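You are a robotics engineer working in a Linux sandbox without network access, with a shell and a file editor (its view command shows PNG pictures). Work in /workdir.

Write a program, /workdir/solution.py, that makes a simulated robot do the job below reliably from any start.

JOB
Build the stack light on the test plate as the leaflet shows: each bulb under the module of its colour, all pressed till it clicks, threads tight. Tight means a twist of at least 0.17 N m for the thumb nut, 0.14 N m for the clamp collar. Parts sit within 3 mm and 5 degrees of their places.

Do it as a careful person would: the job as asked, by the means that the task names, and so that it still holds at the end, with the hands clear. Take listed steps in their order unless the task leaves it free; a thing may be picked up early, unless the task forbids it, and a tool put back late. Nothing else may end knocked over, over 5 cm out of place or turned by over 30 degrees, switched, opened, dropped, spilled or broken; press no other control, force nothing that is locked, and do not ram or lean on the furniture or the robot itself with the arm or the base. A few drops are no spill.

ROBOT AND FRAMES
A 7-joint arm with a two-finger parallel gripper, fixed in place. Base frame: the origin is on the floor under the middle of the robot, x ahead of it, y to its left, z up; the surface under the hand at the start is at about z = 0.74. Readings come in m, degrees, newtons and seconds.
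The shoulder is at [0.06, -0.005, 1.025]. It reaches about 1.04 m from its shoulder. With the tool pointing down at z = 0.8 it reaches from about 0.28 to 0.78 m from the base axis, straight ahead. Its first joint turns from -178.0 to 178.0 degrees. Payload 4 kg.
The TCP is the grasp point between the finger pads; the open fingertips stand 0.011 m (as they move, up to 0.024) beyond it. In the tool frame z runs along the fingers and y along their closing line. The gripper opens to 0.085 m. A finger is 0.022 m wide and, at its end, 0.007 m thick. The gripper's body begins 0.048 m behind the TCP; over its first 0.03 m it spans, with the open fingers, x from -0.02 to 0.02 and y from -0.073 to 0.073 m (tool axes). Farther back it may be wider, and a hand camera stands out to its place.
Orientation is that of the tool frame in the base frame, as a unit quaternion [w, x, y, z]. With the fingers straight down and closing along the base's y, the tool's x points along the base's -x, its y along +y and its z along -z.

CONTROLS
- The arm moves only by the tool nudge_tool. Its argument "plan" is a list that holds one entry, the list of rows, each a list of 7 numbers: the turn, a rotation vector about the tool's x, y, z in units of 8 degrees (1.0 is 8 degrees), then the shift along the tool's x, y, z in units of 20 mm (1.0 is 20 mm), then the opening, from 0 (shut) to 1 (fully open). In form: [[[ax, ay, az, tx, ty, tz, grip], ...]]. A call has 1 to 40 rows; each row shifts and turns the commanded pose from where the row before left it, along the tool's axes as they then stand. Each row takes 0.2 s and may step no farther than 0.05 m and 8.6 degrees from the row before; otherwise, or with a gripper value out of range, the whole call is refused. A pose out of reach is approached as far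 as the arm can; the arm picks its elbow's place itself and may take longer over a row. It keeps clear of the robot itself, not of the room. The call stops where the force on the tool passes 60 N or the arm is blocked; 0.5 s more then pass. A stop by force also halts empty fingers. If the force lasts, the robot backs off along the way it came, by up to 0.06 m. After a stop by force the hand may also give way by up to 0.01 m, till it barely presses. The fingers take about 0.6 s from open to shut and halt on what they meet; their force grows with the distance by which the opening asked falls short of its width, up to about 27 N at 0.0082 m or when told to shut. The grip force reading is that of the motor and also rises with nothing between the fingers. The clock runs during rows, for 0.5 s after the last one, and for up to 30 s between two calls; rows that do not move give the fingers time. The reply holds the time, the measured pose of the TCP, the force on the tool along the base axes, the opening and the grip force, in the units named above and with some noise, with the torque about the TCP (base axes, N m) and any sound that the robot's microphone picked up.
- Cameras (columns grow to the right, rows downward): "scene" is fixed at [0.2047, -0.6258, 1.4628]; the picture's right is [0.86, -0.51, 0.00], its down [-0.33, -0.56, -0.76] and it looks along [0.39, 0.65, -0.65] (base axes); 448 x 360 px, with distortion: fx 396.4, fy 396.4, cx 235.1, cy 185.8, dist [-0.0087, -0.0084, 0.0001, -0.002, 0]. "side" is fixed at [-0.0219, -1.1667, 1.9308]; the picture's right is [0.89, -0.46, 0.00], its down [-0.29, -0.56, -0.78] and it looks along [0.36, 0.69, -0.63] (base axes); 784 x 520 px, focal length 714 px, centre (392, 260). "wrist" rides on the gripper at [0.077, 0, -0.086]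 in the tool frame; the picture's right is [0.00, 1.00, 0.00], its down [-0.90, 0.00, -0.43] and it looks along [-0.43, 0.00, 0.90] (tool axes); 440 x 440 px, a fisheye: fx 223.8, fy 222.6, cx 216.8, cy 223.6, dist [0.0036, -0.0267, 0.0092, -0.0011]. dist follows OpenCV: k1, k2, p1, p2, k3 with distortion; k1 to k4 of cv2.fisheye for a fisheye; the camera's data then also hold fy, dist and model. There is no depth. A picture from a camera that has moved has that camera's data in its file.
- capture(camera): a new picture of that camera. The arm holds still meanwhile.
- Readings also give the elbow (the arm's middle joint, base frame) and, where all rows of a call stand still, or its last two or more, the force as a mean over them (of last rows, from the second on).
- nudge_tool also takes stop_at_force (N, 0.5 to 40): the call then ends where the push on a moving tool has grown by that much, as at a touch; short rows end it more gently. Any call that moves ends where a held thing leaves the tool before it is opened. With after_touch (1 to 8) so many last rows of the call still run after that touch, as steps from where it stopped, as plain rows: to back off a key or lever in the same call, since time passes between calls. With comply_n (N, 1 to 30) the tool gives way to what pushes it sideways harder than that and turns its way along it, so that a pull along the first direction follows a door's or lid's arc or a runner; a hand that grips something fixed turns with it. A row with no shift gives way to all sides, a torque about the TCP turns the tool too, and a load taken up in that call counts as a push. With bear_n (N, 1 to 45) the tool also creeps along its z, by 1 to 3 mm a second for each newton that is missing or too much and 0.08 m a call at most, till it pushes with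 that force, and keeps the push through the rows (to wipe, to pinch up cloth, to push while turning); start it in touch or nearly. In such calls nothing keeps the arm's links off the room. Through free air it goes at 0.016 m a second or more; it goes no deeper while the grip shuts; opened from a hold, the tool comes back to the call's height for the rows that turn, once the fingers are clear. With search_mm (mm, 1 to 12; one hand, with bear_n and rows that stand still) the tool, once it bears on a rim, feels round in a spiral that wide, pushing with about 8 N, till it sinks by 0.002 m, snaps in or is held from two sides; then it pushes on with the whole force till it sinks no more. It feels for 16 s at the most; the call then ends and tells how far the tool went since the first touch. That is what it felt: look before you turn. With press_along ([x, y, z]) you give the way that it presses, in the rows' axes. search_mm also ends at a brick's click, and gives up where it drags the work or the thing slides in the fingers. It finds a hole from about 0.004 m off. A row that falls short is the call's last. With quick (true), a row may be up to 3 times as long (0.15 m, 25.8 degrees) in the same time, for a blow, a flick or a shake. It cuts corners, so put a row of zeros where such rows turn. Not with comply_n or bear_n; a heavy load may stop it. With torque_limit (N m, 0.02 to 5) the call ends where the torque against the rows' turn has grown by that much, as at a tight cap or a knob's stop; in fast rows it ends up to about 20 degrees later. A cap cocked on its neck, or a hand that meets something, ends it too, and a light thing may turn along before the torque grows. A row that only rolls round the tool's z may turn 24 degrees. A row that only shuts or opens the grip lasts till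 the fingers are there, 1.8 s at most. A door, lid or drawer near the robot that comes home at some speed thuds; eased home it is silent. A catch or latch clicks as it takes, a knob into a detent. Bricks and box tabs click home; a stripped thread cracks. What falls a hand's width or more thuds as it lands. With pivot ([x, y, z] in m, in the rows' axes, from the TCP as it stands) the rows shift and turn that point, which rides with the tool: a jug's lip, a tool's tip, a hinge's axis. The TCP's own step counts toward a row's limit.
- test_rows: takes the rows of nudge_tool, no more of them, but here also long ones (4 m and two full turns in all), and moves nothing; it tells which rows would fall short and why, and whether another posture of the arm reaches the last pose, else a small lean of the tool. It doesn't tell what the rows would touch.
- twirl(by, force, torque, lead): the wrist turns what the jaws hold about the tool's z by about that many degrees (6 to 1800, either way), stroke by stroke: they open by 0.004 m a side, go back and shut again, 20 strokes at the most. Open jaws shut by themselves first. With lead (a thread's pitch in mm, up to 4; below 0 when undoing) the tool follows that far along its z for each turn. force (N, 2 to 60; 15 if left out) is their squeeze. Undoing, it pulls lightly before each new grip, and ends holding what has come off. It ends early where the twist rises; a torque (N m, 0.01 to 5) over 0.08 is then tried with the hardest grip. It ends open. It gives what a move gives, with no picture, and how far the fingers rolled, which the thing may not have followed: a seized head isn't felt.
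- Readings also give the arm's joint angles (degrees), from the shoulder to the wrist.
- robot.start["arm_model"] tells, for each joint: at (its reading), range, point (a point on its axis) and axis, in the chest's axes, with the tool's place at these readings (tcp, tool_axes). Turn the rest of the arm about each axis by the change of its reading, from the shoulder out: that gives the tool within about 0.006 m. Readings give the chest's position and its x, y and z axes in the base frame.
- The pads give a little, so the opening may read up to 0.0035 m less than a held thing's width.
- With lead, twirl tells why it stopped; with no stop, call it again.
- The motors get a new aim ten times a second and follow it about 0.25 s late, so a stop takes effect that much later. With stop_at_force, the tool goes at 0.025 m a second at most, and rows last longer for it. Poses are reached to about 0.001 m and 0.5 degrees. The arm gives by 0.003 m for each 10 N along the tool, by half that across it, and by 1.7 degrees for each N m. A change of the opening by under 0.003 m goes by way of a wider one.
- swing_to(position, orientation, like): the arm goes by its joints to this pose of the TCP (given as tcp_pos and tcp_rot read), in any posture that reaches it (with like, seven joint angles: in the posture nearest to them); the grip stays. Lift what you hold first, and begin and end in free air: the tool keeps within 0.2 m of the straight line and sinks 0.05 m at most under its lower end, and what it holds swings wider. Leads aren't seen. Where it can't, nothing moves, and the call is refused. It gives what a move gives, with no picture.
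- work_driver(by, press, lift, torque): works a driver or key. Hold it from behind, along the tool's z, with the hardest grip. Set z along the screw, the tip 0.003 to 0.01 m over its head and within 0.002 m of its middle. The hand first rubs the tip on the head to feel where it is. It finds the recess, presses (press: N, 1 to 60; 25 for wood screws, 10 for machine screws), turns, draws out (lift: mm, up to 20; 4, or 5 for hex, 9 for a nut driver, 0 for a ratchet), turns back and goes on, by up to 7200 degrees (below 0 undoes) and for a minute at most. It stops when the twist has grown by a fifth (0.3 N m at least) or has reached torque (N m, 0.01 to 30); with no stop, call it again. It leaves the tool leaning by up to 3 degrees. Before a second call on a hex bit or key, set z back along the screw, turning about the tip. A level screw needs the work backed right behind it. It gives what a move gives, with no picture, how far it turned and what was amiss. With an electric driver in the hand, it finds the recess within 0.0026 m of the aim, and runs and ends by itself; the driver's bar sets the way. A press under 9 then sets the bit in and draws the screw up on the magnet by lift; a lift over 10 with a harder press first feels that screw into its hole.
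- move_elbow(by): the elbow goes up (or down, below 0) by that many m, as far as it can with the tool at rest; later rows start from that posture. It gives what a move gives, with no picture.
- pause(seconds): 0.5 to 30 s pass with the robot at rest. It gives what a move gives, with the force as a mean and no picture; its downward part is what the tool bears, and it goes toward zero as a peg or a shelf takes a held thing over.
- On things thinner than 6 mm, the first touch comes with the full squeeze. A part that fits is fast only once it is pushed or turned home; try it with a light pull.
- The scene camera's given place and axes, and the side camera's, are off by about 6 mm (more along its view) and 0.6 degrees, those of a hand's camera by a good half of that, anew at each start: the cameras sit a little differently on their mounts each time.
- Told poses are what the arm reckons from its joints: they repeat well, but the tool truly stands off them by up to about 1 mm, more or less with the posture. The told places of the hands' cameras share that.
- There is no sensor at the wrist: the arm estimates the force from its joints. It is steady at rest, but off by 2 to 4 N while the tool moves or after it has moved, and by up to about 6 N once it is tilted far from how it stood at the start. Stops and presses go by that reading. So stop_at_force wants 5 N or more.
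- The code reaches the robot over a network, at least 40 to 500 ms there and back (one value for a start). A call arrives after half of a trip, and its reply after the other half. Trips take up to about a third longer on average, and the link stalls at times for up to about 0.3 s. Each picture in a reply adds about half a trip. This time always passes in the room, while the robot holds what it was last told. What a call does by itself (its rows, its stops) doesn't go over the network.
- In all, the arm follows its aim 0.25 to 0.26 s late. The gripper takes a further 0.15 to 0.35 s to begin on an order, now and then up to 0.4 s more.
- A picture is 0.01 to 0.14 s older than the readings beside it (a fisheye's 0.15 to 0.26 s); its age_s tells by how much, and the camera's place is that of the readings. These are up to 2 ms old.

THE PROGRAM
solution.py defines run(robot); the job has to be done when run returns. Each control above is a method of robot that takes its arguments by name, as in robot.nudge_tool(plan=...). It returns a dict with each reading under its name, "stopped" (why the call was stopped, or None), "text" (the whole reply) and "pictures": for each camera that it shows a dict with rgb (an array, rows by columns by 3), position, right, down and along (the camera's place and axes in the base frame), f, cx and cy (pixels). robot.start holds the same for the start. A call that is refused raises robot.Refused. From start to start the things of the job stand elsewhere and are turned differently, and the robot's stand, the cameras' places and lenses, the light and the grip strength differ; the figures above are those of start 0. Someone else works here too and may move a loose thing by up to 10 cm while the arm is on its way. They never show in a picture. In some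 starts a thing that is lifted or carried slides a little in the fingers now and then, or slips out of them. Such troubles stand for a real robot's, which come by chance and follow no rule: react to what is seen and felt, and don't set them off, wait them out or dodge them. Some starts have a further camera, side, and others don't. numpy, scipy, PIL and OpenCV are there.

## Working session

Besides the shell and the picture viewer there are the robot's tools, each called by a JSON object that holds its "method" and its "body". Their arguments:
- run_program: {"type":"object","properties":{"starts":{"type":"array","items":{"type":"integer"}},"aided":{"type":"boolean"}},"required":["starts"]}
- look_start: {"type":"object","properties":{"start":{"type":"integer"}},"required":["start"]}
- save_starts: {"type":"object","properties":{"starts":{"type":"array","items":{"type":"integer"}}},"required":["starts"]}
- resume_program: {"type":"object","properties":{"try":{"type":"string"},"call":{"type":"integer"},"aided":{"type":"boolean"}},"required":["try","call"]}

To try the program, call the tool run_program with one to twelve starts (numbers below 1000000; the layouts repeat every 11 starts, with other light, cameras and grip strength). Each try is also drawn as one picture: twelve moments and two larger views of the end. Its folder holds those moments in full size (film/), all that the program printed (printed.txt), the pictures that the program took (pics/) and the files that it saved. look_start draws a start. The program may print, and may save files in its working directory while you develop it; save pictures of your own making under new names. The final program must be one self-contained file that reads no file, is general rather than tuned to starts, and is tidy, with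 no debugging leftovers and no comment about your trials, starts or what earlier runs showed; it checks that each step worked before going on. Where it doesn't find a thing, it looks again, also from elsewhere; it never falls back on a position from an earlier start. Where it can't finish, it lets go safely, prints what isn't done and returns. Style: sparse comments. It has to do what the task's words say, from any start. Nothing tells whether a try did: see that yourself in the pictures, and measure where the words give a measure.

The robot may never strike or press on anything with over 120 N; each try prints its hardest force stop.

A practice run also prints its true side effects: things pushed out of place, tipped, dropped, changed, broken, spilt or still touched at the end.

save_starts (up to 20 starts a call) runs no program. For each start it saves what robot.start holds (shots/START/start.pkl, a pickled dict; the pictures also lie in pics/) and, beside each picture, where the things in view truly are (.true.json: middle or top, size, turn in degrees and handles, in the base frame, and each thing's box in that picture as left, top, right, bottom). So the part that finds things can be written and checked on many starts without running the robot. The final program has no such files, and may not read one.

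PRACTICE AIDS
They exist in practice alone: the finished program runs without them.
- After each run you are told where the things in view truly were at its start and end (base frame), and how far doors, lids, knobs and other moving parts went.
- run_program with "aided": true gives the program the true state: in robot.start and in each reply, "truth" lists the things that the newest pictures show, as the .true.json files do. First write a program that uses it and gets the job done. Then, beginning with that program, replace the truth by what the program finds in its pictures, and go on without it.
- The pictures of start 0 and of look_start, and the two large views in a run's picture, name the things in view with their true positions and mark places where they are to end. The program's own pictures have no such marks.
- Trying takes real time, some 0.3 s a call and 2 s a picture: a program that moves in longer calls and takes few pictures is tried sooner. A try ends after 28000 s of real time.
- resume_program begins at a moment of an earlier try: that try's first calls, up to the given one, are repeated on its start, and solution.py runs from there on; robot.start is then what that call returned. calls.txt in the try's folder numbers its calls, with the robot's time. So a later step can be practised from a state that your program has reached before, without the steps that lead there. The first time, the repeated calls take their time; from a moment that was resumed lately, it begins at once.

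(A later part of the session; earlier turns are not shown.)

View /workdir/v/a.png

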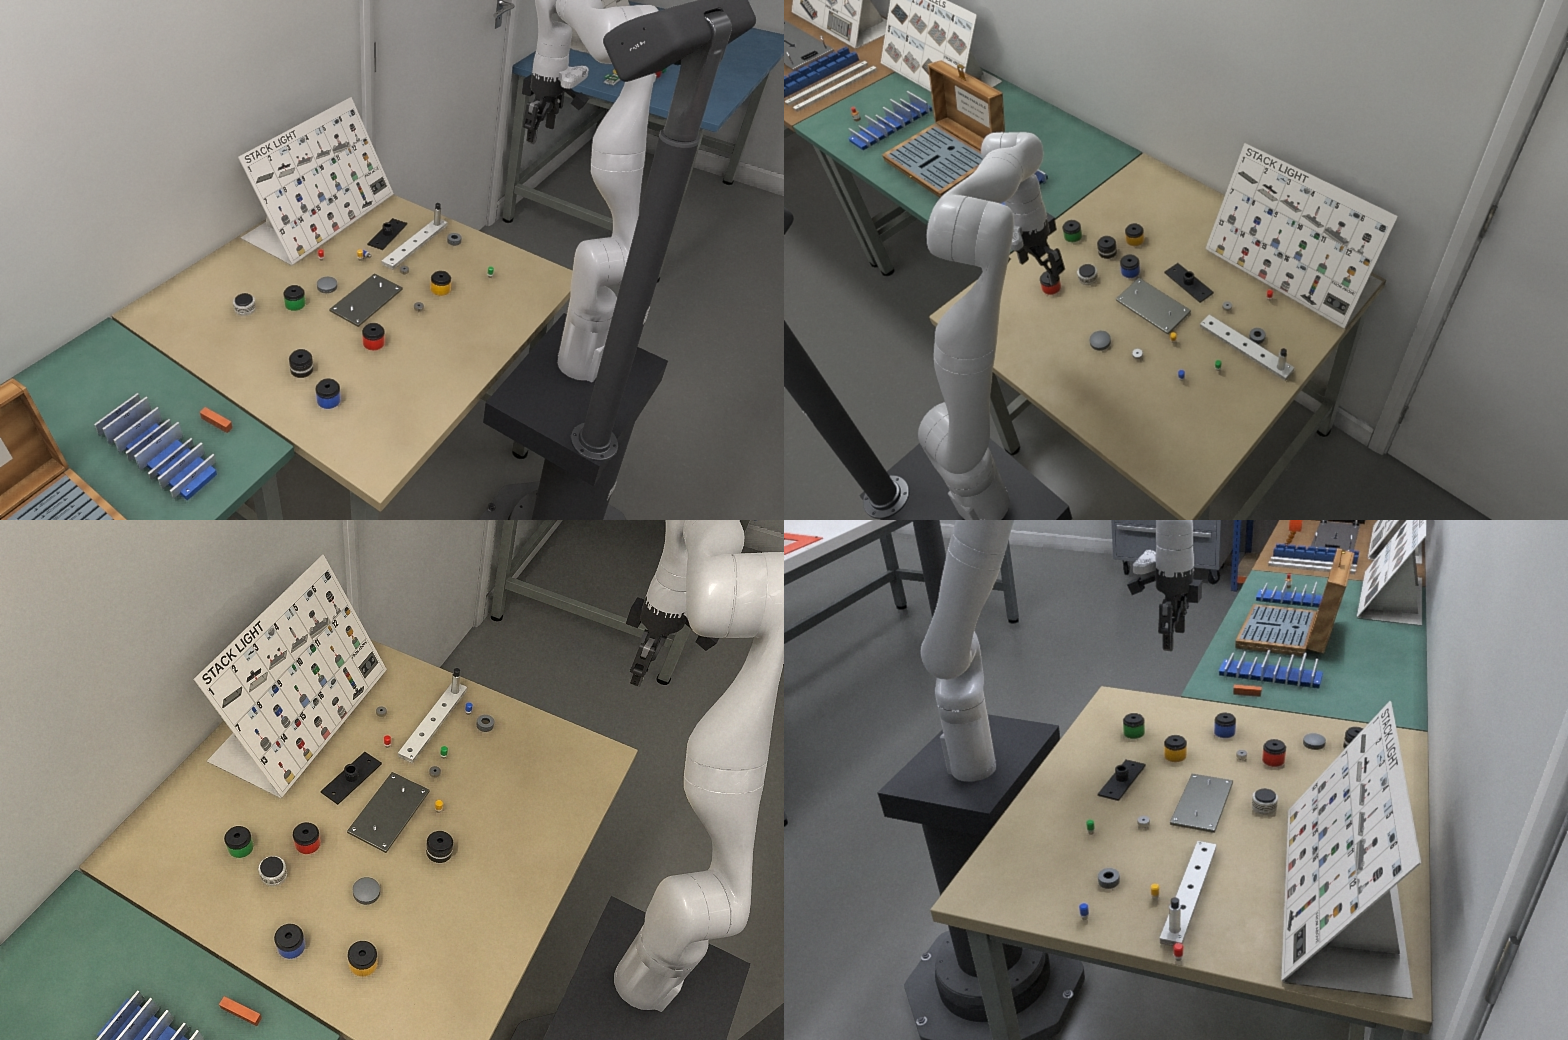

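View /workdir/v/b.png

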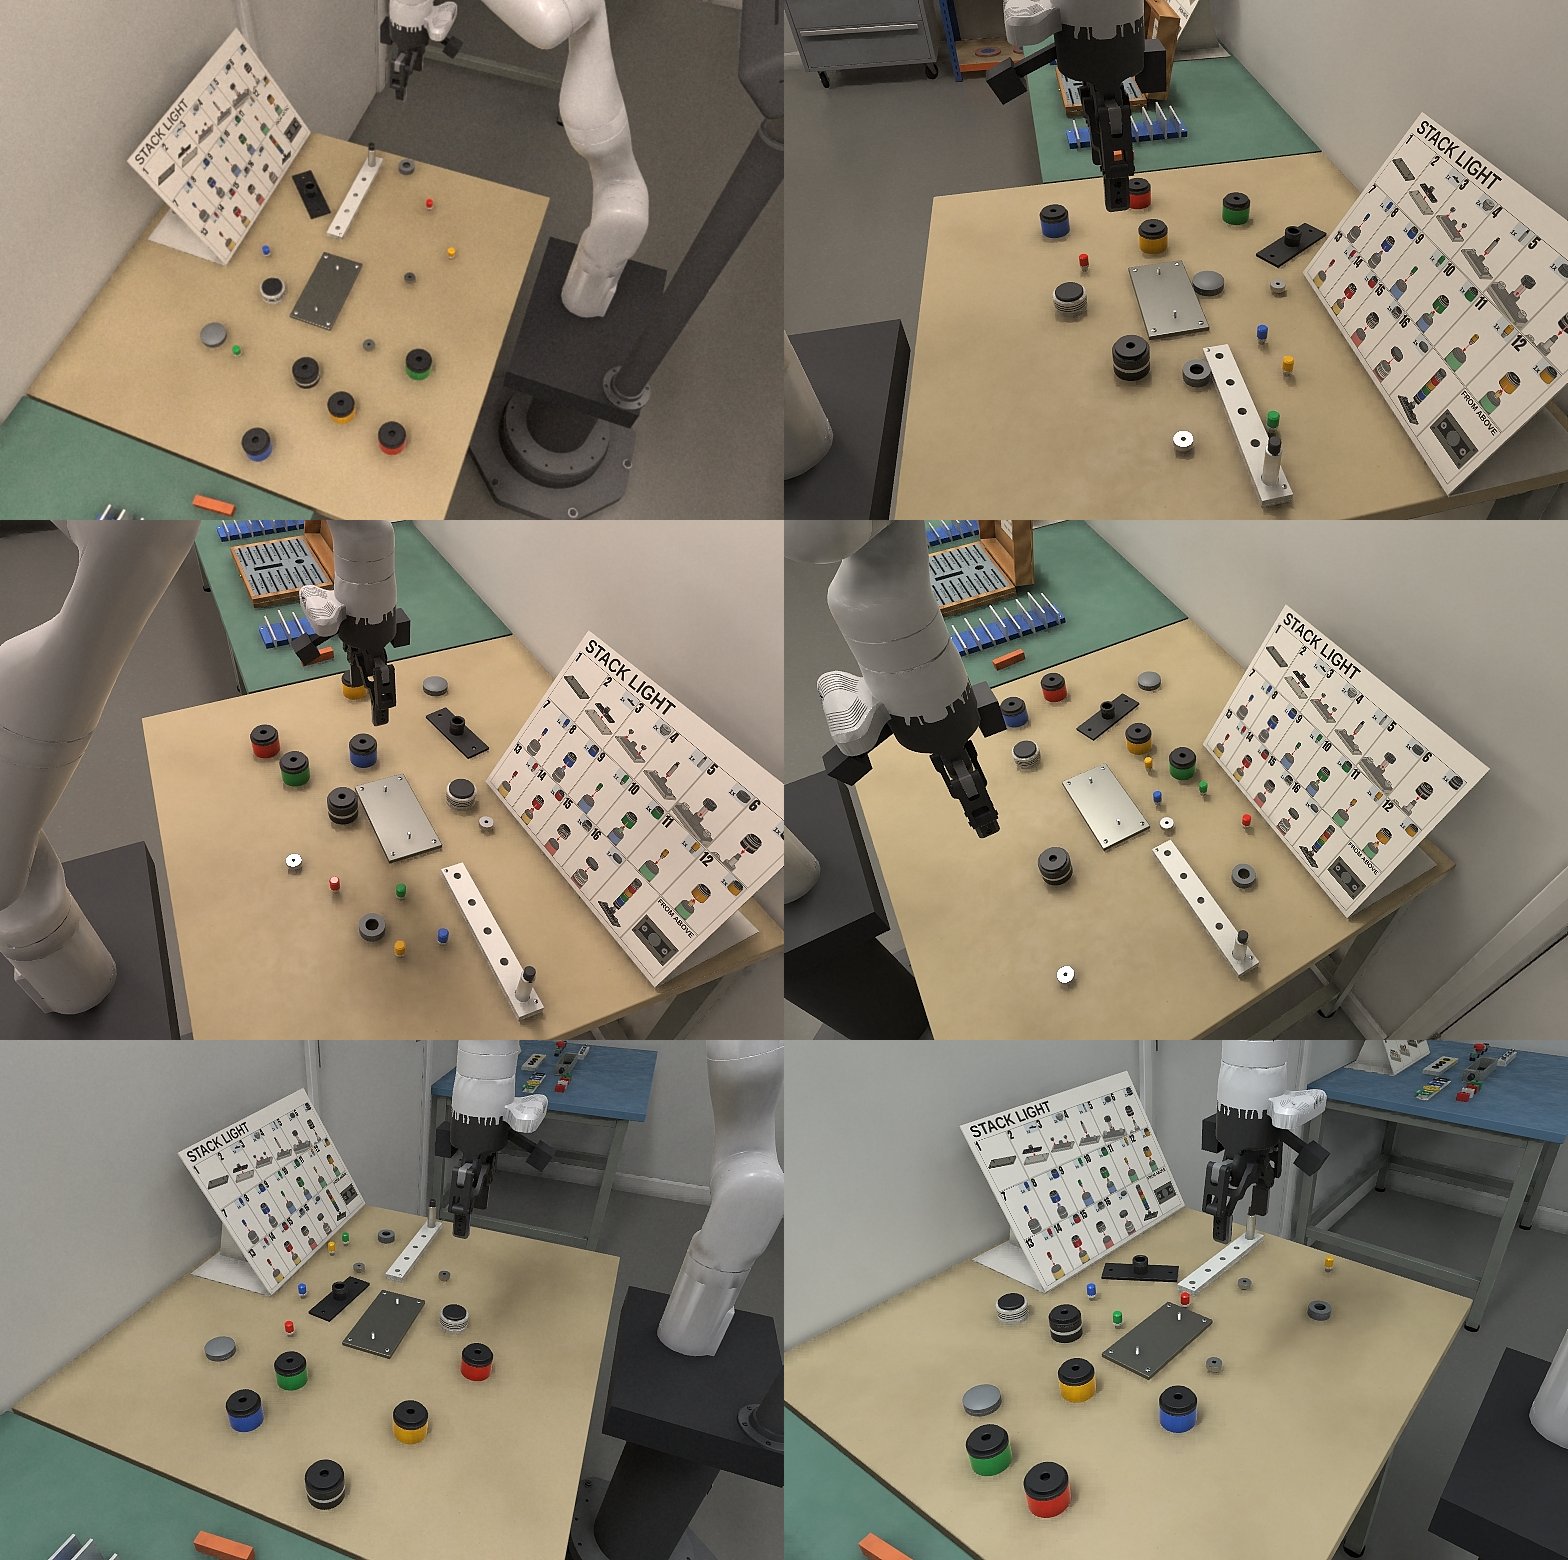

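```bash
cd /workdir; python3 -c "
import cv2, numpy as np, pickle
import json
for s in range(7,11):
    T={}
    for c in ['scene','side','wrist']:
        for t in json.load(open(f'shots/{s}/pics/000_{c}.true.json'))['things']:
            T[(t['name'],tuple(t['centre']))]=t
    print(s,len(T))
    for k,t in T.items(): print('   ',t['name'],t['centre'],t['yaw'],t['tilt'])
d=pickle.load(open('shots/6/start.pkl','rb'))
im=d['pictures']['side']['rgb'][:,:,::-1]
c=im[100:520,380:784]
cv2.imwrite('v/a.png',cv2.resize(c,None,fx=3.5,fy=3.5,interpolation=cv2.INTER_CUBIC))
ims=[]
for s in range(0,11):
    d=pickle.load(open(f'shots/{s}/start.pkl','rb'))
    ims.append(d['pictures']['wrist']['rgb'][:,:,::-1])
ims.append(ims[0]*0)
cv2.imwrite('v/b.png',np.vstack([np.hstack(ims[0:4]),np.hstack(ims[4:8]),np.hstack(ims[8:12])]))
"

```

```text
7 16
    tower foot [0.737, 0.274, 0.756] 102.0 0
    thumb nut [0.375, 0.085, 0.747] -12.0 0
    thumb nut [0.686, 0.049, 0.747] 167.0 0
    tower pole [0.598, -0.23, 0.781] -90.0 0
    clamp collar [0.45, -0.064, 0.747] 12.0 0
    terminal housing [0.479, 0.16, 0.761] 2.0 0
    led bulb [0.535, -0.119, 0.755] -142.0 0
    light module [0.552, 0.272, 0.761] -33.0 0
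    led bulb [0.507, -0.029, 0.755] 53.0 0
    light module [0.427, 0.271, 0.761] 47.0 0
    led bulb [0.473, -0.115, 0.755] 175.0 0
    light module [0.598, 0.46, 0.761] 176.0 0
    led bulb [0.42, 0.017, 0.755] 178.0 0
    light module [0.394, 0.358, 0.761] 40.0 0
    buzzer [0.673, 0.118, 0.756] -68.0 0
    top cap [0.753, 0.412, 0.749] -118.0 0
8 16
    tower foot [0.667, 0.07, 0.756] 19.0 0
    thumb nut [0.373, -0.377, 0.747] -58.0 0
    thumb nut [0.628, -0.228, 0.747] 0.0 0
    tower pole [0.598, -0.48, 0.781] -90.0 0
    clamp collar [0.681, -0.377, 0.747] -29.0 0
    terminal housing [0.431, -0.21, 0.761] 124.0 0
    led bulb [0.64, -0.175, 0.755] 109.0 0
    light module [0.504, 0.162, 0.761] -33.0 0
    led bulb [0.721, -0.199, 0.755] 2.0 0
    light module [0.72, -0.131, 0.761] 98.0 0
    led bulb [0.666, -0.098, 0.755] 102.0 0
    light module [0.682, -0.033, 0.761] -84.0 0
    led bulb [0.744, -0.298, 0.755] -33.0 0
    light module [0.602, 0.191, 0.761] 144.0 0
    buzzer [0.483, 0.045, 0.756] -125.0 0
    top cap [0.791, 0.118, 0.749] 91.0 0
9 16
    tower foot [0.667, 0.137, 0.756] -98.0 0
    thumb nut [0.676, 0.036, 0.747] 81.0 0
    thumb nut [0.507, -0.005, 0.747] 40.0 0
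    tower pole [0.598, -0.18, 0.781] -90.0 0
    clamp collar [0.677, -0.104, 0.747] -162.0 0
    terminal housing [0.488, 0.521, 0.761] 126.0 0
    led bulb [0.735, 0.162, 0.755] 56.0 0
    light module [0.656, 0.458, 0.761] -68.0 0
    led bulb [0.748, -0.044, 0.755] 62.0 0
    light module [0.638, 0.36, 0.761] -163.0 0
    led bulb [0.756, 0.003, 0.755] 153.0 0
    light module [0.427, 0.382, 0.761] 163.0 0
    led bulb [0.697, 0.269, 0.755] -117.0 0
    light module [0.374, 0.223, 0.761] 29.0 0
    buzzer [0.445, 0.125, 0.756] -178.0 0
    top cap [0.783, 0.351, 0.749] 103.0 0
10 16
    tower foot [0.751, 0.035, 0.756] 32.0 0
    thumb nut [0.501, 0.179, 0.747] 84.0 0
    thumb nut [0.575, -0.036, 0.747] -142.0 0
    tower pole [0.648, -0.18, 0.781] -90.0 0
    clamp collar [0.435, -0.041, 0.747] 170.0 0
    terminal housing [0.735, 0.243, 0.761] -76.0 0
    led bulb [0.766, 0.149, 0.755] 91.0 0
    light module [0.485, 0.292, 0.761] -37.0 0
    led bulb [0.68, 0.184, 0.755] -27.0 0
    light module [0.631, 0.485, 0.761] 163.0 0
    led bulb [0.48, -0.174, 0.755] -123.0 0
    light module [0.631, 0.329, 0.761] 66.0 0
    led bulb [0.623, 0.078, 0.755] 92.0 0
    light module [0.532, 0.485, 0.761] 75.0 0
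    buzzer [0.838, 0.26, 0.756] 0.0 0
    top cap [0.718, 0.425, 0.749] -41.0 0
```

View /workdir/v/a.png

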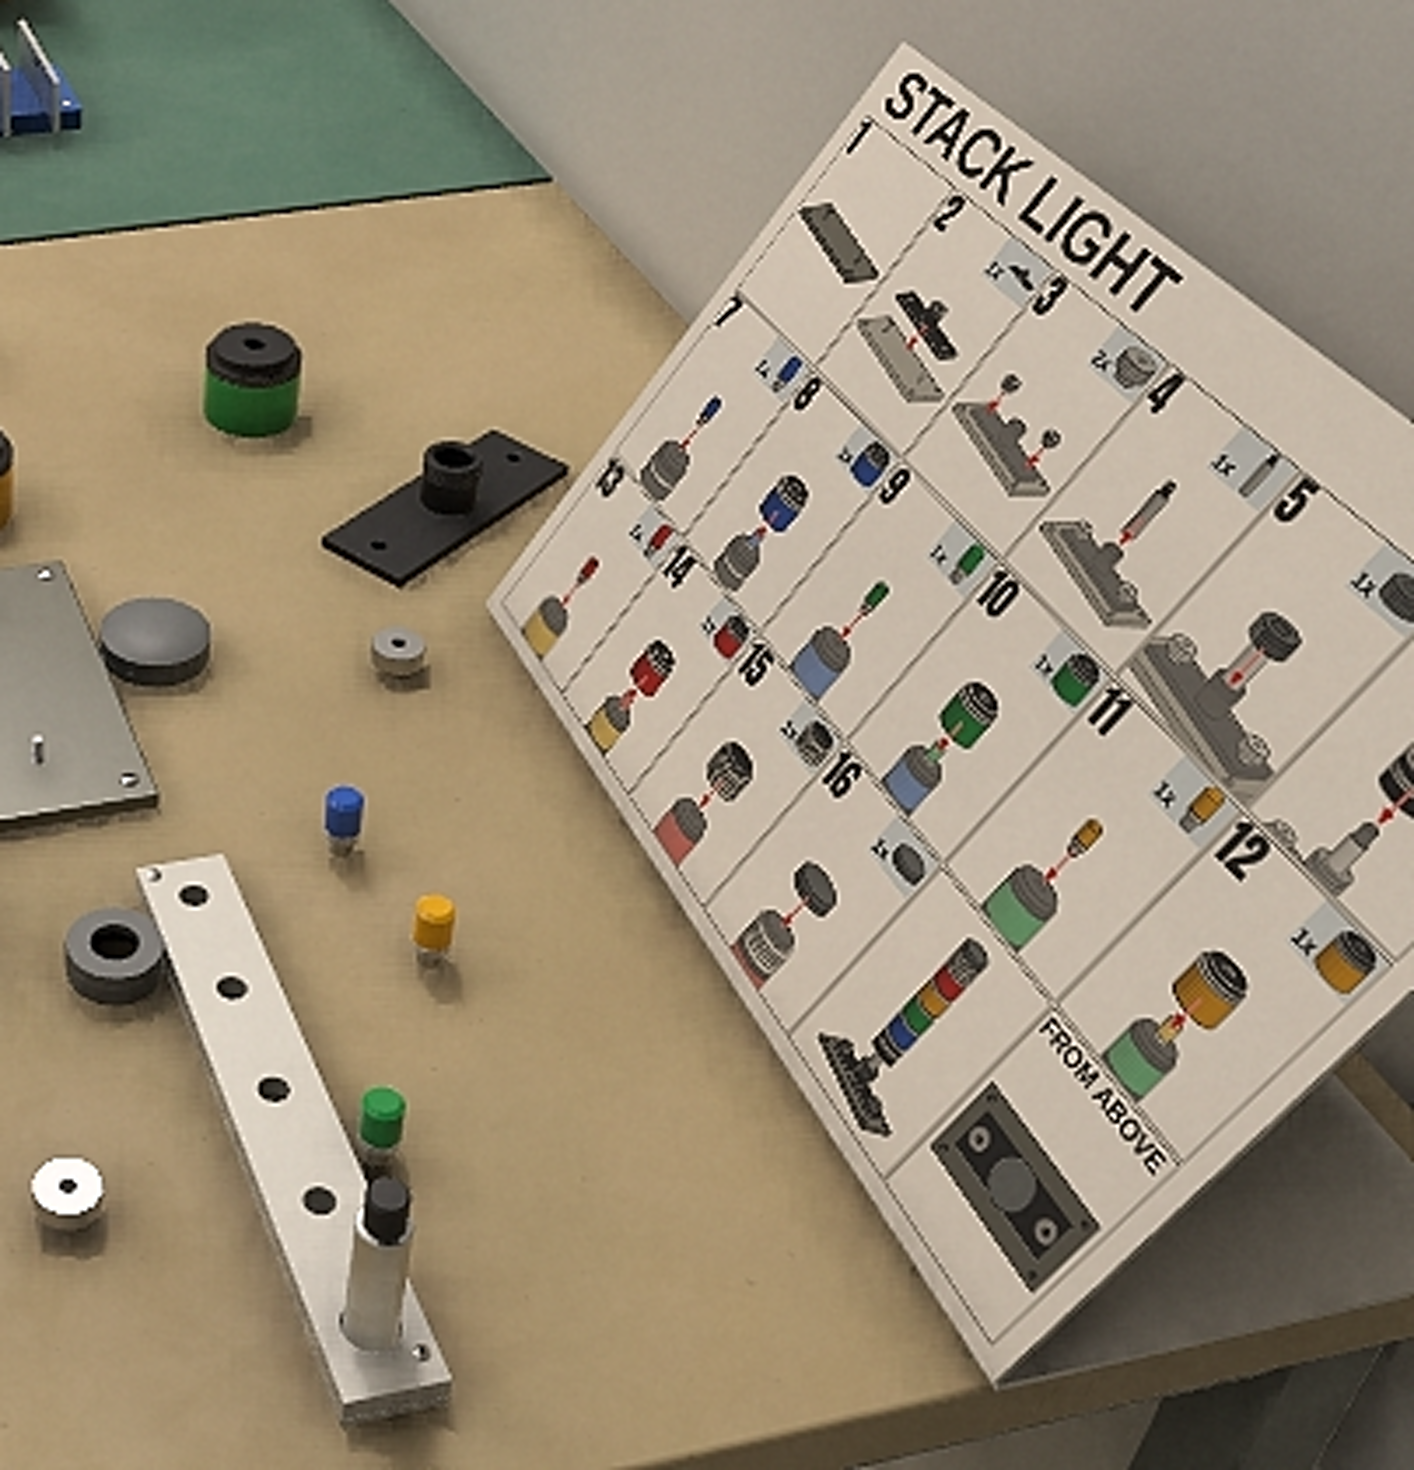

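View /workdir/v/b.png

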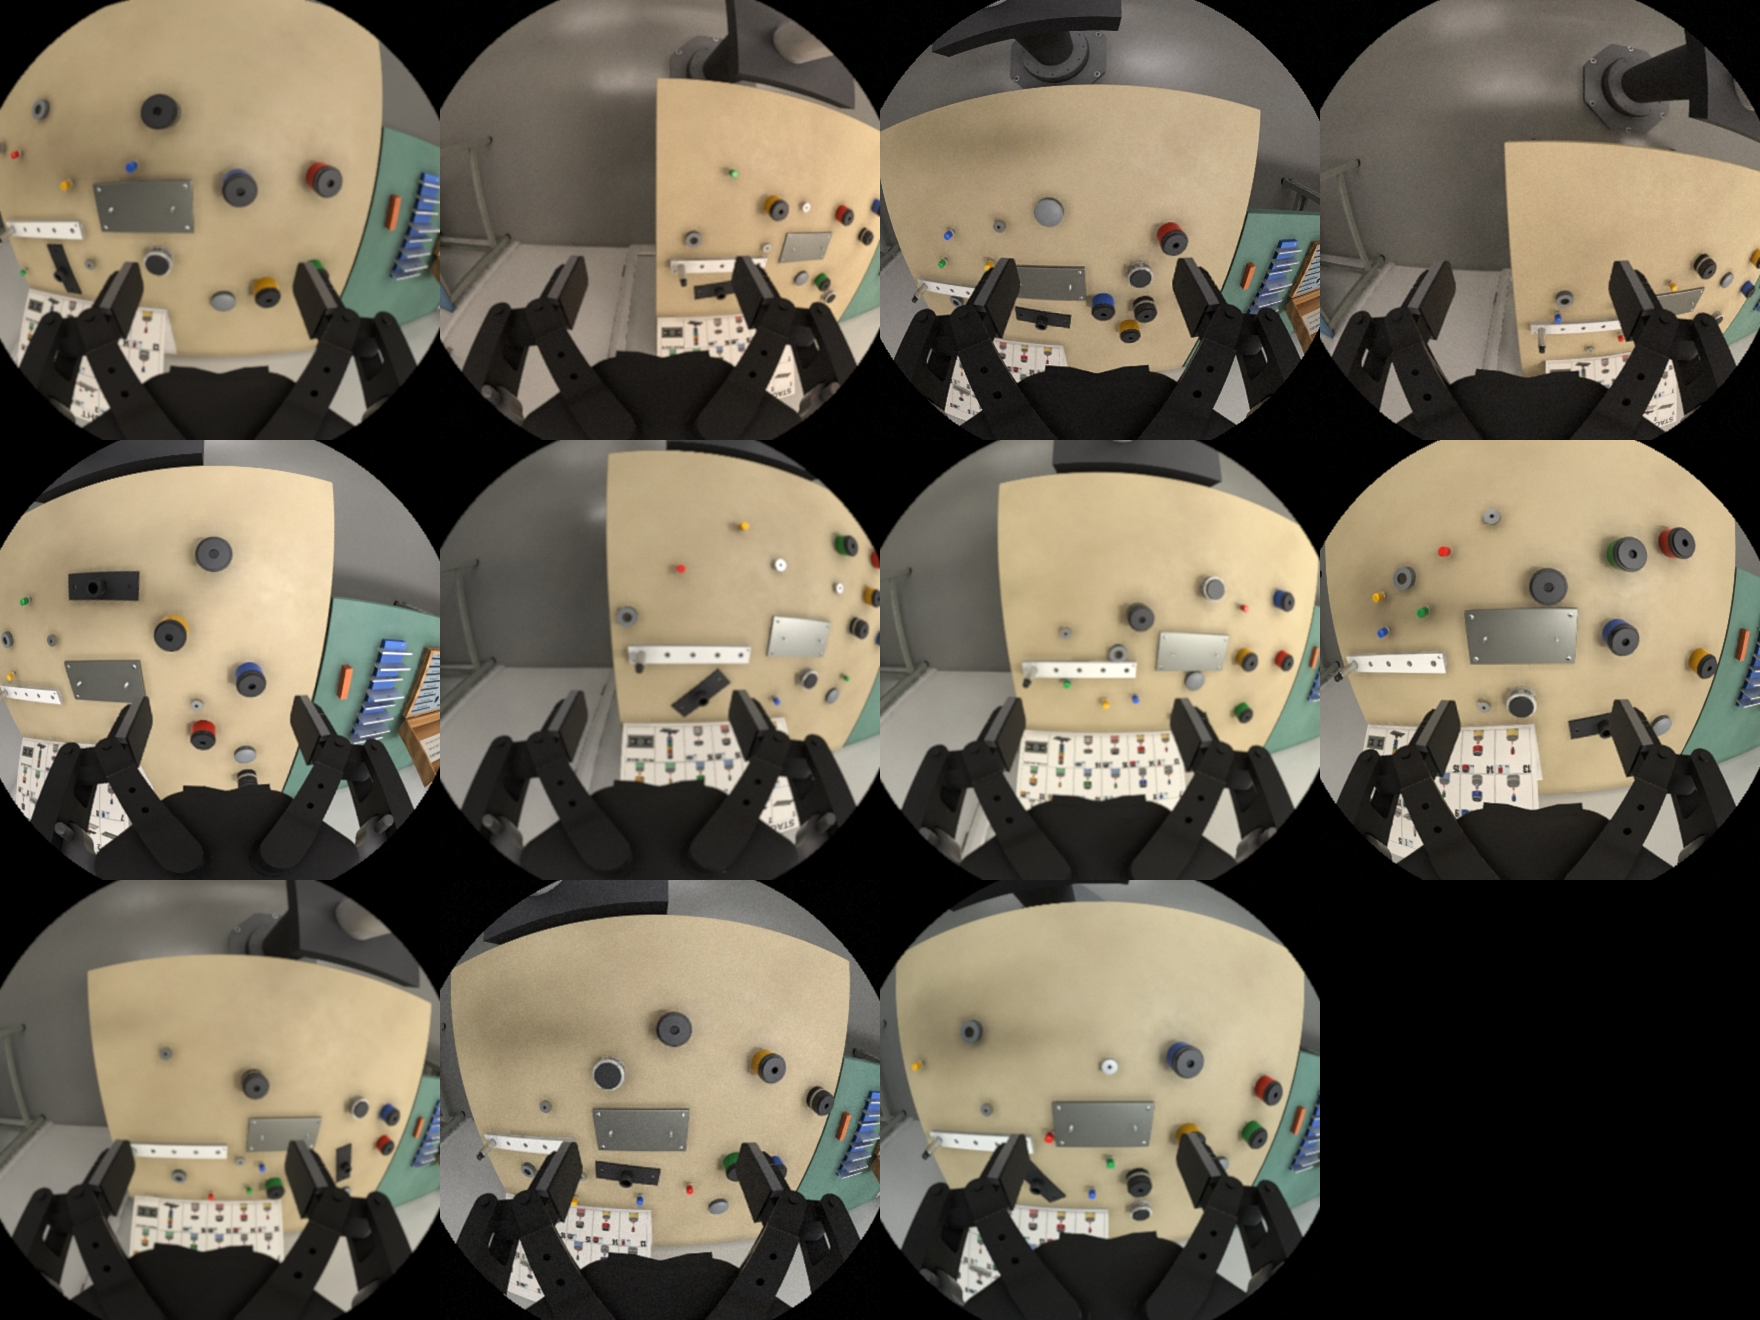

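```bash
cd /workdir; mkdir -p dev; cat > dev/base0.py <<'EOF'
import math, time, pickle
import numpy as np, cv2
from scipy.spatial.transform import Rotation as Rot

def quat_mat(q):
    return Rot.from_quat([q[1], q[2], q[3], q[0]]).as_matrix()
DOWN = np.diag([-1.0, 1.0, -1.0])
def Rz(d): return Rot.from_euler('z', d, degrees=True).as_matrix()
def Ry(d): return Rot.from_euler('y', d, degrees=True).as_matrix()
def Rx(d): return Rot.from_euler('x', d, degrees=True).as_matrix()
def pose(yaw, tilt=0.0):
    return Rz(yaw) @ Ry(-tilt) @ DOWN

class Arm:
    def __init__(s, robot):
        s.r = robot; s.log = []
        s.take(robot.start, 'start'); s.g = min(1.0, s.width / 0.085)
        s.cp, s.cR = s.p.copy(), s.R.copy()
    def take(s, rep, what):
        s.rep = rep
        if 'tcp_pos' in rep:
            s.p = np.array(rep['tcp_pos'], float); s.R = quat_mat(rep['tcp_rot'])
            s.width = rep['grip_width']; s.f = np.array(rep['force'])
        s.log.append((what, rep))
        print('--', len(s.log) - 1, what, '| pics', list(rep.get('pictures', {})), '| stopped', rep.get('stopped'))
        t = rep['text'].split('\n')
        print('   ' + ' | '.join(x for x in t if not x.startswith(('chest', 'elbow'))))
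        return rep
    def rows(s, p, R, g=None, step=0.04, turn=8.0, p0=None, R0=None):
        p0 = s.cp if p0 is None else p0; R0 = s.cR if R0 is None else R0
        g = s.g if g is None else g
        rv = Rot.from_matrix(R0.T @ R).as_rotvec()
        n = max(1, math.ceil(np.linalg.norm(p - p0) / step), math.ceil(np.degrees(np.linalg.norm(rv)) / turn))
        out = []
        for i in range(n):
            Ri = R0 @ Rot.from_rotvec(rv * i / n).as_matrix()
            out.append([float(x) for x in (*(np.degrees(rv) / n / 8), *(Ri.T @ (p - p0) / n / 0.02), g)])
        return out
    def go(s, p, R=None, g=None, step=0.04, turn=8.0, hold=0, **kw):
        p = np.array(p, float); R = s.cR if R is None else R
        if g is not None: s.g = g
        rows = s.rows(p, R, step=step, turn=turn) + [[0, 0, 0, 0, 0, 0, s.g]] * hold
        while rows:
            rep = s.take(s.r.nudge_tool(plan=[rows[:40]], **kw), f'go {np.round(p,4)} {kw}'); rows = rows[40:]
        s.cp, s.cR = p, R
        print('   err mm', np.round((s.p - p) * 1000, 2), 'deg', np.round(np.degrees(Rot.from_matrix(s.R @ R.T).as_rotvec()), 2))
        return rep
    def sync(s):
        s.cp, s.cR = s.p.copy(), s.R.copy()
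    def call(s, name, **kw):
        return s.take(getattr(s.r, name)(**kw), f'{name} {kw}')
    def save(s):
        pickle.dump(s.log, open('log.pkl', 'wb'))
EOF
cat > dev/e1.py <<'EOF'

def run(robot):
    a = Arm(robot)
    print([m for m in dir(robot) if not m.startswith('_')])
    print(robot.start.keys())
    print(robot.start.get('truth'))
    t0 = time.time()
    c = np.array([0.56, 0.07, 0.0])
    for z, yaw in [(0.9, 0), (0.82, 0), (0.82, 90), (0.82, 180), (0.82, 90), (0.9, 0)]:
        a.go(c + [0, 0, z], pose(yaw))
        print('real', time.time() - t0)
        a.call('capture', camera='wrist')
        print('real', time.time() - t0)
    a.go([0.66, -0.1, 0.95], pose(0, 40))
    a.call('capture', camera='wrist')
    a.go([0.70, -0.18, 0.93], pose(0, 30))
    a.call('capture', camera='wrist')
    a.go([0.70, 0.0, 0.93], pose(0, 30))
    a.call('capture', camera='wrist')
    print(robot.test_rows(plan=[a.rows(np.array([0.9, 0.3, 0.78]), pose(20, 0))]))
    a.save()
EOF
cat dev/base0.py dev/e1.py > solution.py
```

```text
(no output)
```

{"method": "run_program", "body": {"starts": [0], "aided": true}}

```text
start 0: the program ran to its end; ended at 21 s after 19 calls; force stops 0; side effects: none; picture: runs/002_start0/film.png
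truly, at the start (base frame, m): tower foot middle [0.705, -0.152, 0.756], turned -178.0 degrees; thumb nut middle [0.408, -0.264, 0.747], turned 65.0 degrees; thumb nut middle [0.676, -0.063, 0.747], turned 4.0 degrees; tower pole middle [0.598, -0.28, 0.781], turned -90.0 degrees; clamp collar middle [0.361, -0.119, 0.747], turned -130.0 degrees; terminal housing middle [0.41, 0.116, 0.761], turned -143.0 degrees; led bulb middle [0.486, 0.068, 0.755], turned 5.0 degrees; light module middle [0.521, 0.225, 0.761], turned -83.0 degrees; led bulb middle [0.719, -0.305, 0.755], turned 50.0 degrees; light module middle [0.688, 0.379, 0.761], turned 61.0 degrees; led bulb middle [0.507, -0.063, 0.755], turned -126.0 degrees; light module middle [0.726, 0.288, 0.761], turned 160.0 degrees; led bulb middle [0.433, -0.195, 0.755], turned 63.0 degrees; light module middle [0.504, 0.358, 0.761], turned -150.0 degrees; buzzer middle [0.655, 0.09, 0.756], turned 78.0 degrees; top cap middle [0.76, 0.206, 0.749], turned 167.0 degrees
truly, at the end (base frame, m): tower foot middle [0.705, -0.152, 0.756], turned -178.0 degrees; thumb nut middle [0.408, -0.264, 0.747], turned 65.0 degrees; thumb nut middle [0.676, -0.063, 0.747], turned 4.0 degrees; tower pole middle [0.598, -0.28, 0.781], turned -90.0 degrees; clamp collar middle [0.361, -0.119, 0.747], turned -130.0 degrees; terminal housing middle [0.41, 0.116, 0.761], turned -143.0 degrees; led bulb middle [0.486, 0.068, 0.755], turned 5.0 degrees; light module middle [0.521, 0.225, 0.761], turned -83.0 degrees; led bulb middle [0.719, -0.305, 0.755], turned 50.0 degrees; light module middle [0.688, 0.379, 0.761], turned 61.0 degrees; led bulb middle [0.507, -0.063, 0.755], turned -126.0 degrees; light module middle [0.726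, 0.288, 0.761], turned 160.0 degrees; led bulb middle [0.433, -0.195, 0.755], turned 63.0 degrees; light module middle [0.504, 0.358, 0.761], turned -150.0 degrees; buzzer middle [0.655, 0.09, 0.756], turned 78.0 degrees; top cap middle [0.76, 0.206, 0.749], turned 167.0 degrees
mm [-271.6  -15.5   -0.6] deg [-2.0000e-01 -2.0000e-02 -1.2031e+02]
-- 18 capture {'camera': 'wrist'} | pics ['wrist'] | stopped None
   taken
{'stopped': None, 'text': 'every row is in reach', 'every row is in reach': '', 'truth': [{'name': 'tower foot', 'centre': [0.705, -0.152, 0.756], 'size': [0.136, 0.048, 0.032], 'yaw': -178.0, 'tilt': 0, 'foot_top_z': [0.74, 0.772]}, {'name': 'thumb nut', 'centre': [0.408, -0.264, 0.747], 'size': [0.024, 0.024, 0.014], 'yaw': 65.0, 'tilt': 0, 'foot_top_z': [0.74, 0.754]}, {'name': 'thumb nut', 'centre': [0.676, -0.063, 0.747], 'size': [0.024, 0.024, 0.014], 'yaw': 4.0, 'tilt': 0, 'foot_top_z': [0.74, 0.754]}, {'name': 'tower pole', 'centre': [0.598, -0.28, 0.781], 'size': [0.018, 0.018, 0.074], 'yaw': -90.0, 'tilt': 0, 'foot_top_z': [0.744, 0.818]}, {'name': 'clamp collar', 'centre': [0.361, -0.119, 0.747], 'size': [0.038, 0.038, 0.015], 'yaw': -130.0, 'tilt': 0, 'foot_top_z': [0.74, 0.755]}, {'name': 'terminal housing', 'centre': [0.41, 0.116, 0.761], 'size': [0.05, 0.05, 0.042], 'yaw': -143.0, 'tilt': 0, 'foot_top_z': [0.74, 0.782]}, {'name': 'led bulb', 'centre': [0.486, 0.068, 0.755], 'size': [0.015, 0.015, 0.03], 'yaw': 5.0, 'tilt': 0, 'foot_top_z': [0.74, 0.77]}, {'name': 'light module', 'centre': [0.521, 0.225, 0.761], 'size': [0.05, 0.05, 0.042], 'yaw': -83.0, 'tilt': 0, 'foot_top_z': [0.74, 0.782]}, {'name': 'led bulb', 'centre': [0.719, -0.305, 0.755], 'size': [0.015, 0.015, 0.03], 'yaw': 50.0, 'tilt': 0, 'foot_top_z': [0.74, 0.77]}, {'name': 'light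 module', 'centre': [0.688, 0.379, 0.761], 'size': [0.05, 0.05, 0.042], 'yaw': 61.0, 'tilt': 0, 'foot_top_z': [0.74, 0.782]}, {'name': 'led bulb', 'centre': [0.507, -0.063, 0.755], 'size': [0.015, 0.015, 0.03], 'yaw': -126.0, 'tilt': 0, 'foot_top_z': [0.74, 0.77]}, {'name': 'light module', 'centre': [0.726, 0.288, 0.761], 'size': [0.05, 0.05, 0.042], 'yaw': 160.0, 'tilt': 0, 'foot_top_z': [0.74, 0.782]}, {'name': 'led bulb', 'centre': [0.433, -0.195, 0.755], 'size': [0.015, 0.015, 0.03], 'yaw': 63.0, 'tilt': 0, 'foot_top_z': [0.74, 0.77]}, {'name': 'light module', 'centre': [0.504, 0.358, 0.761], 'size': [0.05, 0.05, 0.042], 'yaw': -150.0, 'tilt': 0, 'foot_top_z': [0.74, 0.782]}, {'name': 'buzzer', 'centre': [0.655, 0.09, 0.756], 'size': [0.05, 0.05, 0.032], 'yaw': 78.0, 'tilt': 0, 'foot_top_z': [0.74, 0.772]}, {'name': 'top cap', 'centre': [0.76, 0.206, 0.749], 'size': [0.05, 0.05, 0.018], 'yaw': 167.0, 'tilt': 0, 'foot_top_z': [0.74, 0.758]}], 'pictures': {}}
```

```bash
cd /workdir; ls -R runs/002_start0 | head -70; cut -c1-600 runs/002_start0/printed.txt; cat runs/002_start0/calls.txt | cut -c1-200
```

```text
runs/002_start0:
calls.txt
film
film.png
log.pkl
pics
printed.txt
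solution.py

runs/002_start0/film:
00_0s.png
01_0s.png
02_7s.png
03_7s.png
04_7s.png
05_14s.png
06_14s.png
07_21s.png
08_21s.png
09_21s.png
10_21s.png
11_21s.png

runs/002_start0/pics:
000_scene.json
000_scene.png
000_side.json
000_side.png
000_wrist.json
000_wrist.png
002_wrist.json
002_wrist.png
004_wrist.json
004_wrist.png
007_wrist.json
007_wrist.png
009_wrist.json
009_wrist.png
011_wrist.json
011_wrist.png
014_wrist.json
014_wrist.png
016_wrist.json
016_wrist.png
018_wrist.json
018_wrist.png
021_wrist.json
021_wrist.png
-- 0 start | pics ['scene', 'wrist', 'side'] | stopped None
   time_s: 0.0 | tcp_pos: [0.5072, 0.1937, 0.9886] | tcp_rot: [-0.001, 0.0, 1.0, 0.0] | force: [0.0, 0.0, 0.0] | moment: [0.0, 0.0, 0.0] | grip_width: 0.0851 | gripper_force: 0.1 | joint angles: [-0.2, 32.2, -39.2, 81.0, 20.4, 74.0, 139.7]
['Refused', 'start']
dict_keys(['stopped', 'text', 'time_s', 'tcp_pos', 'tcp_rot', 'force', 'moment', 'grip_width', 'gripper_force', 'joint angles', 'elbow', 'chest position', 'chest axes', 'truth', 'pictures', 'arm_model'])
[{'name': 'tower foot', 'centre': [0.705, -0.152, 0.756], 'size': [0.136, 0.048, 0.032], 'yaw': -178.0, 'tilt': 0, 'foot_top_z': [0.74, 0.772]}, {'name': 'thumb nut', 'centre': [0.408, -0.264, 0.747], 'size': [0.024, 0.024, 0.014], 'yaw': 65.0, 'tilt': 0, 'foot_top_z': [0.74, 0.754]}, {'name': 'thumb nut', 'centre': [0.676, -0.063, 0.747], 'size': [0.024, 0.024, 0.014], 'yaw': 4.0, 'tilt': 0, 'foot_top_z': [0.74, 0.754]}, {'name': 'tower pole', 'centre': [0.598, -0.28, 0.781], 'size': [0.018, 0.018, 0.074], 'yaw': -90.0, 'tilt': 0, 'foot_top_z': [0.744, 0.818]}, {'name': 'clamp collar', 'centr
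-- 1 go [0.56 0.07 0.9 ] {} | pics [] | stopped None
   time_s: 1.8 | tcp_pos: [0.5607, 0.0697, 0.8996] | tcp_rot: [-0.001, 0.0, 1.0, 0.001] | force: [0.5, -0.2, -1.1] | moment: [0.11, 0.1, 0.07] | grip_width: 0.0851 | gripper_force: 0.1 | joint angles: [-13.6, 39.7, -36.4, 85.9, 25.1, 62.7, 151.9] | joints allow a turn about the tool's z of: [360.0, -50.0]
   err mm [ 0.7 -0.3 -0.4] deg [0.11 0.11 0.  ]
real 1.0000245571136475
-- 2 capture {'camera': 'wrist'} | pics ['wrist'] | stopped None
   taken
real 2.2453112602233887
-- 3 go [0.56 0.07 0.82] {} | pics [] | stopped None
   time_s: 3.3 | tcp_pos: [0.5604, 0.0703, 0.8198] | tcp_rot: [-0.001, 0.0, 1.0, 0.001] | force: [0.6, 0.7, -1.3] | moment: [-0.14, 0.0, 0.09] | grip_width: 0.0851 | gripper_force: 0.1 | joint angles: [-11.8, 45.9, -33.1, 91.1, 29.7, 52.1, 148.1] | joints allow a turn about the tool's z of: [360.0, -50.0]
   err mm [ 0.4  0.3 -0.2] deg [0.11 0.11 0.  ]
real 3.0470800399780273
-- 4 capture {'camera': 'wrist'} | pics ['wrist'] | stopped None
   taken
real 4.25422739982605
-- 5 go [0.56 0.07 0.82] {} | pics [] | stopped None
   time_s: 6.5 | tcp_pos: [0.559, 0.0679, 0.8186] | tcp_rot: [-0.001, -0.497, 0.868, 0.002] | force: [0.1, -0.8, -0.6] | moment: [0.09, -0.23, 0.07] | grip_width: 0.0851 | gripper_force: 0.0 | joint angles: [-26.8, 89.9, -106.7, 90.7, 89.4, 106.7, 175.5] | out of reach, approached as far as the arm can: row 9 (row 9: joint 7 at its end (1 is at the shoulder); short by 0.002 m and 8.0 degrees) | joints allow a turn about the tool's z of: [350.0, 0.0]
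   err mm [-1.  -2.1 -1.4] deg [  0.08   0.25 -30.41]
real 6.0976879596710205
-- 6 capture {'camera': 'wrist'} | pics ['wrist'] | stopped None
   taken
real 7.777816295623779
-- 7 go [0.56 0.07 0.82] {} | pics [] | stopped None
   time_s: 7.7 | tcp_pos: [0.559, 0.0681, 0.819] | tcp_rot: [-0.001, -0.497, 0.868, 0.0] | force: [0.0, -1.0, -0.6] | moment: [0.14, -0.3, 0.03] | grip_width: 0.0851 | gripper_force: 0.0 | joint angles: [-26.7, 89.8, -106.6, 90.7, 89.4, 106.7, 175.4] | out of reach, approached as far as the arm can: row 1 (row 1: joint 7 at its end (1 is at the shoulder); short by 0.0 m and 8.0 degrees) | joints allow a turn about the tool's z of: [350.0, 0.0]
   err mm [-1.  -1.9 -1. ] deg [  -0.14    0.   -120.41]
real 8.384234428405762
-- 8 capture {'camera': 'wrist'} | pics ['wrist'] | stopped None
   taken
real 9.477928400039673
-- 9 go [0.56 0.07 0.82] {} | pics [] | stopped None
   time_s: 11.0 | tcp_pos: [0.5592, 0.068, 0.8188] | tcp_rot: [-0.001, 0.263, 0.965, -0.001] | force: [0.3, 0.3, -0.8] | moment: [0.06, -0.12, 0.11] | grip_width: 0.0851 | gripper_force: 0.0 | joint angles: [-28.6, 81.9, -95.9, 90.6, 81.7, 95.9, 86.6] | joints allow a turn about the tool's z of: [360.0, -90.0]
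   err mm [-0.8 -2.  -1.2] deg [  -0.2     0.   -120.49]
real 11.13654112815857
-- 10 capture {'camera': 'wrist'} | pics ['wrist'] | stopped None
   taken
real 12.324619770050049
-- 11 go [0.56 0.07 0.9 ] {} | pics [] | stopped None
   time_s: 14.3 | tcp_pos: [0.5594, 0.0681, 0.8991] | tcp_rot: [0.0, 0.869, 0.495, -0.001] | force: [0.1, 1.5, -1.4] | moment: [0.0, -0.12, 0.09] | grip_width: 0.0851 | gripper_force: 0.0 | joint angles: [-28.8, 69.2, -92.7, 85.7, 69.3, 94.2, 1.2] | joints allow a turn about the tool's z of: [270.0, -180.0]
   err mm [-0.6 -1.9 -0.9] deg [  -0.14   -0.   -120.67]
real 13.837746858596802
-- 12 capture {'camera': 'wrist'} | pics ['wrist'] | stopped None
   taken
real 15.515027046203613
-- 13 go [ 0.66 -0.1   0.95] {} | pics [] | stopped None
   time_s: 16.4 | tcp_pos: [0.3631, 0.0682, 0.9499] | tcp_rot: [0.17, 0.815, 0.467, -0.297] | force: [0.1, -0.4, -1.5] | moment: [0.06, 0.18, 0.11] | grip_width: 0.0851 | gripper_force: 0.0 | joint angles: [-4.0, 47.4, -60.7, 94.8, 38.7, 105.0, -8.6] | joints allow a turn about the tool's z of: [290.0, -200.0]
   err mm [-2.969e+02  1.682e+02 -1.000e-01] deg [-5.0000e-02 -0.0000e+00 -1.2038e+02]
-- 14 capture {'camera': 'wrist'} | pics ['wrist'] | stopped None
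   taken
-- 15 go [ 0.7  -0.18  0.93] {} | pics [] | stopped None
   time_s: 18.1 | tcp_pos: [0.2731, 0.0747, 0.9301] | tcp_rot: [0.128, 0.837, 0.482, -0.227] | force: [1.5, -0.3, -1.1] | moment: [0.01, 0.1, 0.04] | grip_width: 0.0851 | gripper_force: 0.1 | joint angles: [-10.9, 38.2, -69.3, 114.7, 32.8, 86.9, -16.7] | joints allow a turn about the tool's z of: [190.0, -230.0]
   err mm [-4.269e+02  2.547e+02  1.000e-01] deg [  -0.37    0.15 -120.2 ]
-- 16 capture {'camera': 'wrist'} | pics ['wrist'] | stopped None
   taken
-- 17 go [0.7  0.   0.93] {} | pics [] | stopped None
   time_s: 20.8 | tcp_pos: [0.4284, -0.0155, 0.9294] | tcp_rot: [0.129, 0.838, 0.481, -0.226] | force: [-0.6, -0.1, -1.9] | moment: [-0.01, 0.23, 0.13] | grip_width: 0.0851 | gripper_force: 0.2 | joint angles: [-21.3, 46.6, -62.8, 95.6, 47.9, 96.6, 5.7] | joints allow a turn about the tool's z of: [300.0, -180.0]
   err mm [-271.6  -15.5   -0.6] deg [-2.0000e-01 -2.0000e-02 -1.2031e+02]
-- 18 capture {'camera': 'wrist'} | pics ['wrist'] | stopped None
   taken
{'stopped': None, 'text': 'every row is in reach', 'every row is in reach': '', 'truth': [{'name': 'tower foot', 'centre': [0.705, -0.152, 0.756], 'size': [0.136, 0.048, 0.032], 'yaw': -178.0, 'tilt': 0, 'foot_top_z': [0.74, 0.772]}, {'name': 'thumb nut', 'centre': [0.408, -0.264, 0.747], 'size': [0.024, 0.024, 0.014], 'yaw': 65.0, 'tilt': 0, 'foot_top_z': [0.74, 0.754]}, {'name': 'thumb nut', 'centre': [0.676, -0.063, 0.747], 'size': [0.024, 0.024, 0.014], 'yaw': 4.0, 'tilt': 0, 'foot_top_z': [0.74, 0.754]}, {'name': 'tower pole', 'centre': [0.598, -0.28, 0.781], 'size': [0.018, 0.018, 0.074]
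1 1.8 s nudge_tool
2 1.9 s capture
3 3.3 s nudge_tool
4 3.4 s capture
5 6.5 s nudge_tool
6 6.7 s capture
7 7.7 s nudge_tool
8 7.8 s capture
9 11.0 s nudge_tool
10 11.2 s capture
11 14.3 s nudge_tool
12 14.5 s capture
13 16.4 s nudge_tool
14 16.6 s capture
15 18.1 s nudge_tool
16 18.3 s capture
17 20.8 s nudge_tool
18 20.9 s capture
19 21.2 s test_rows
```

View /workdir/runs/002_start0/film.png

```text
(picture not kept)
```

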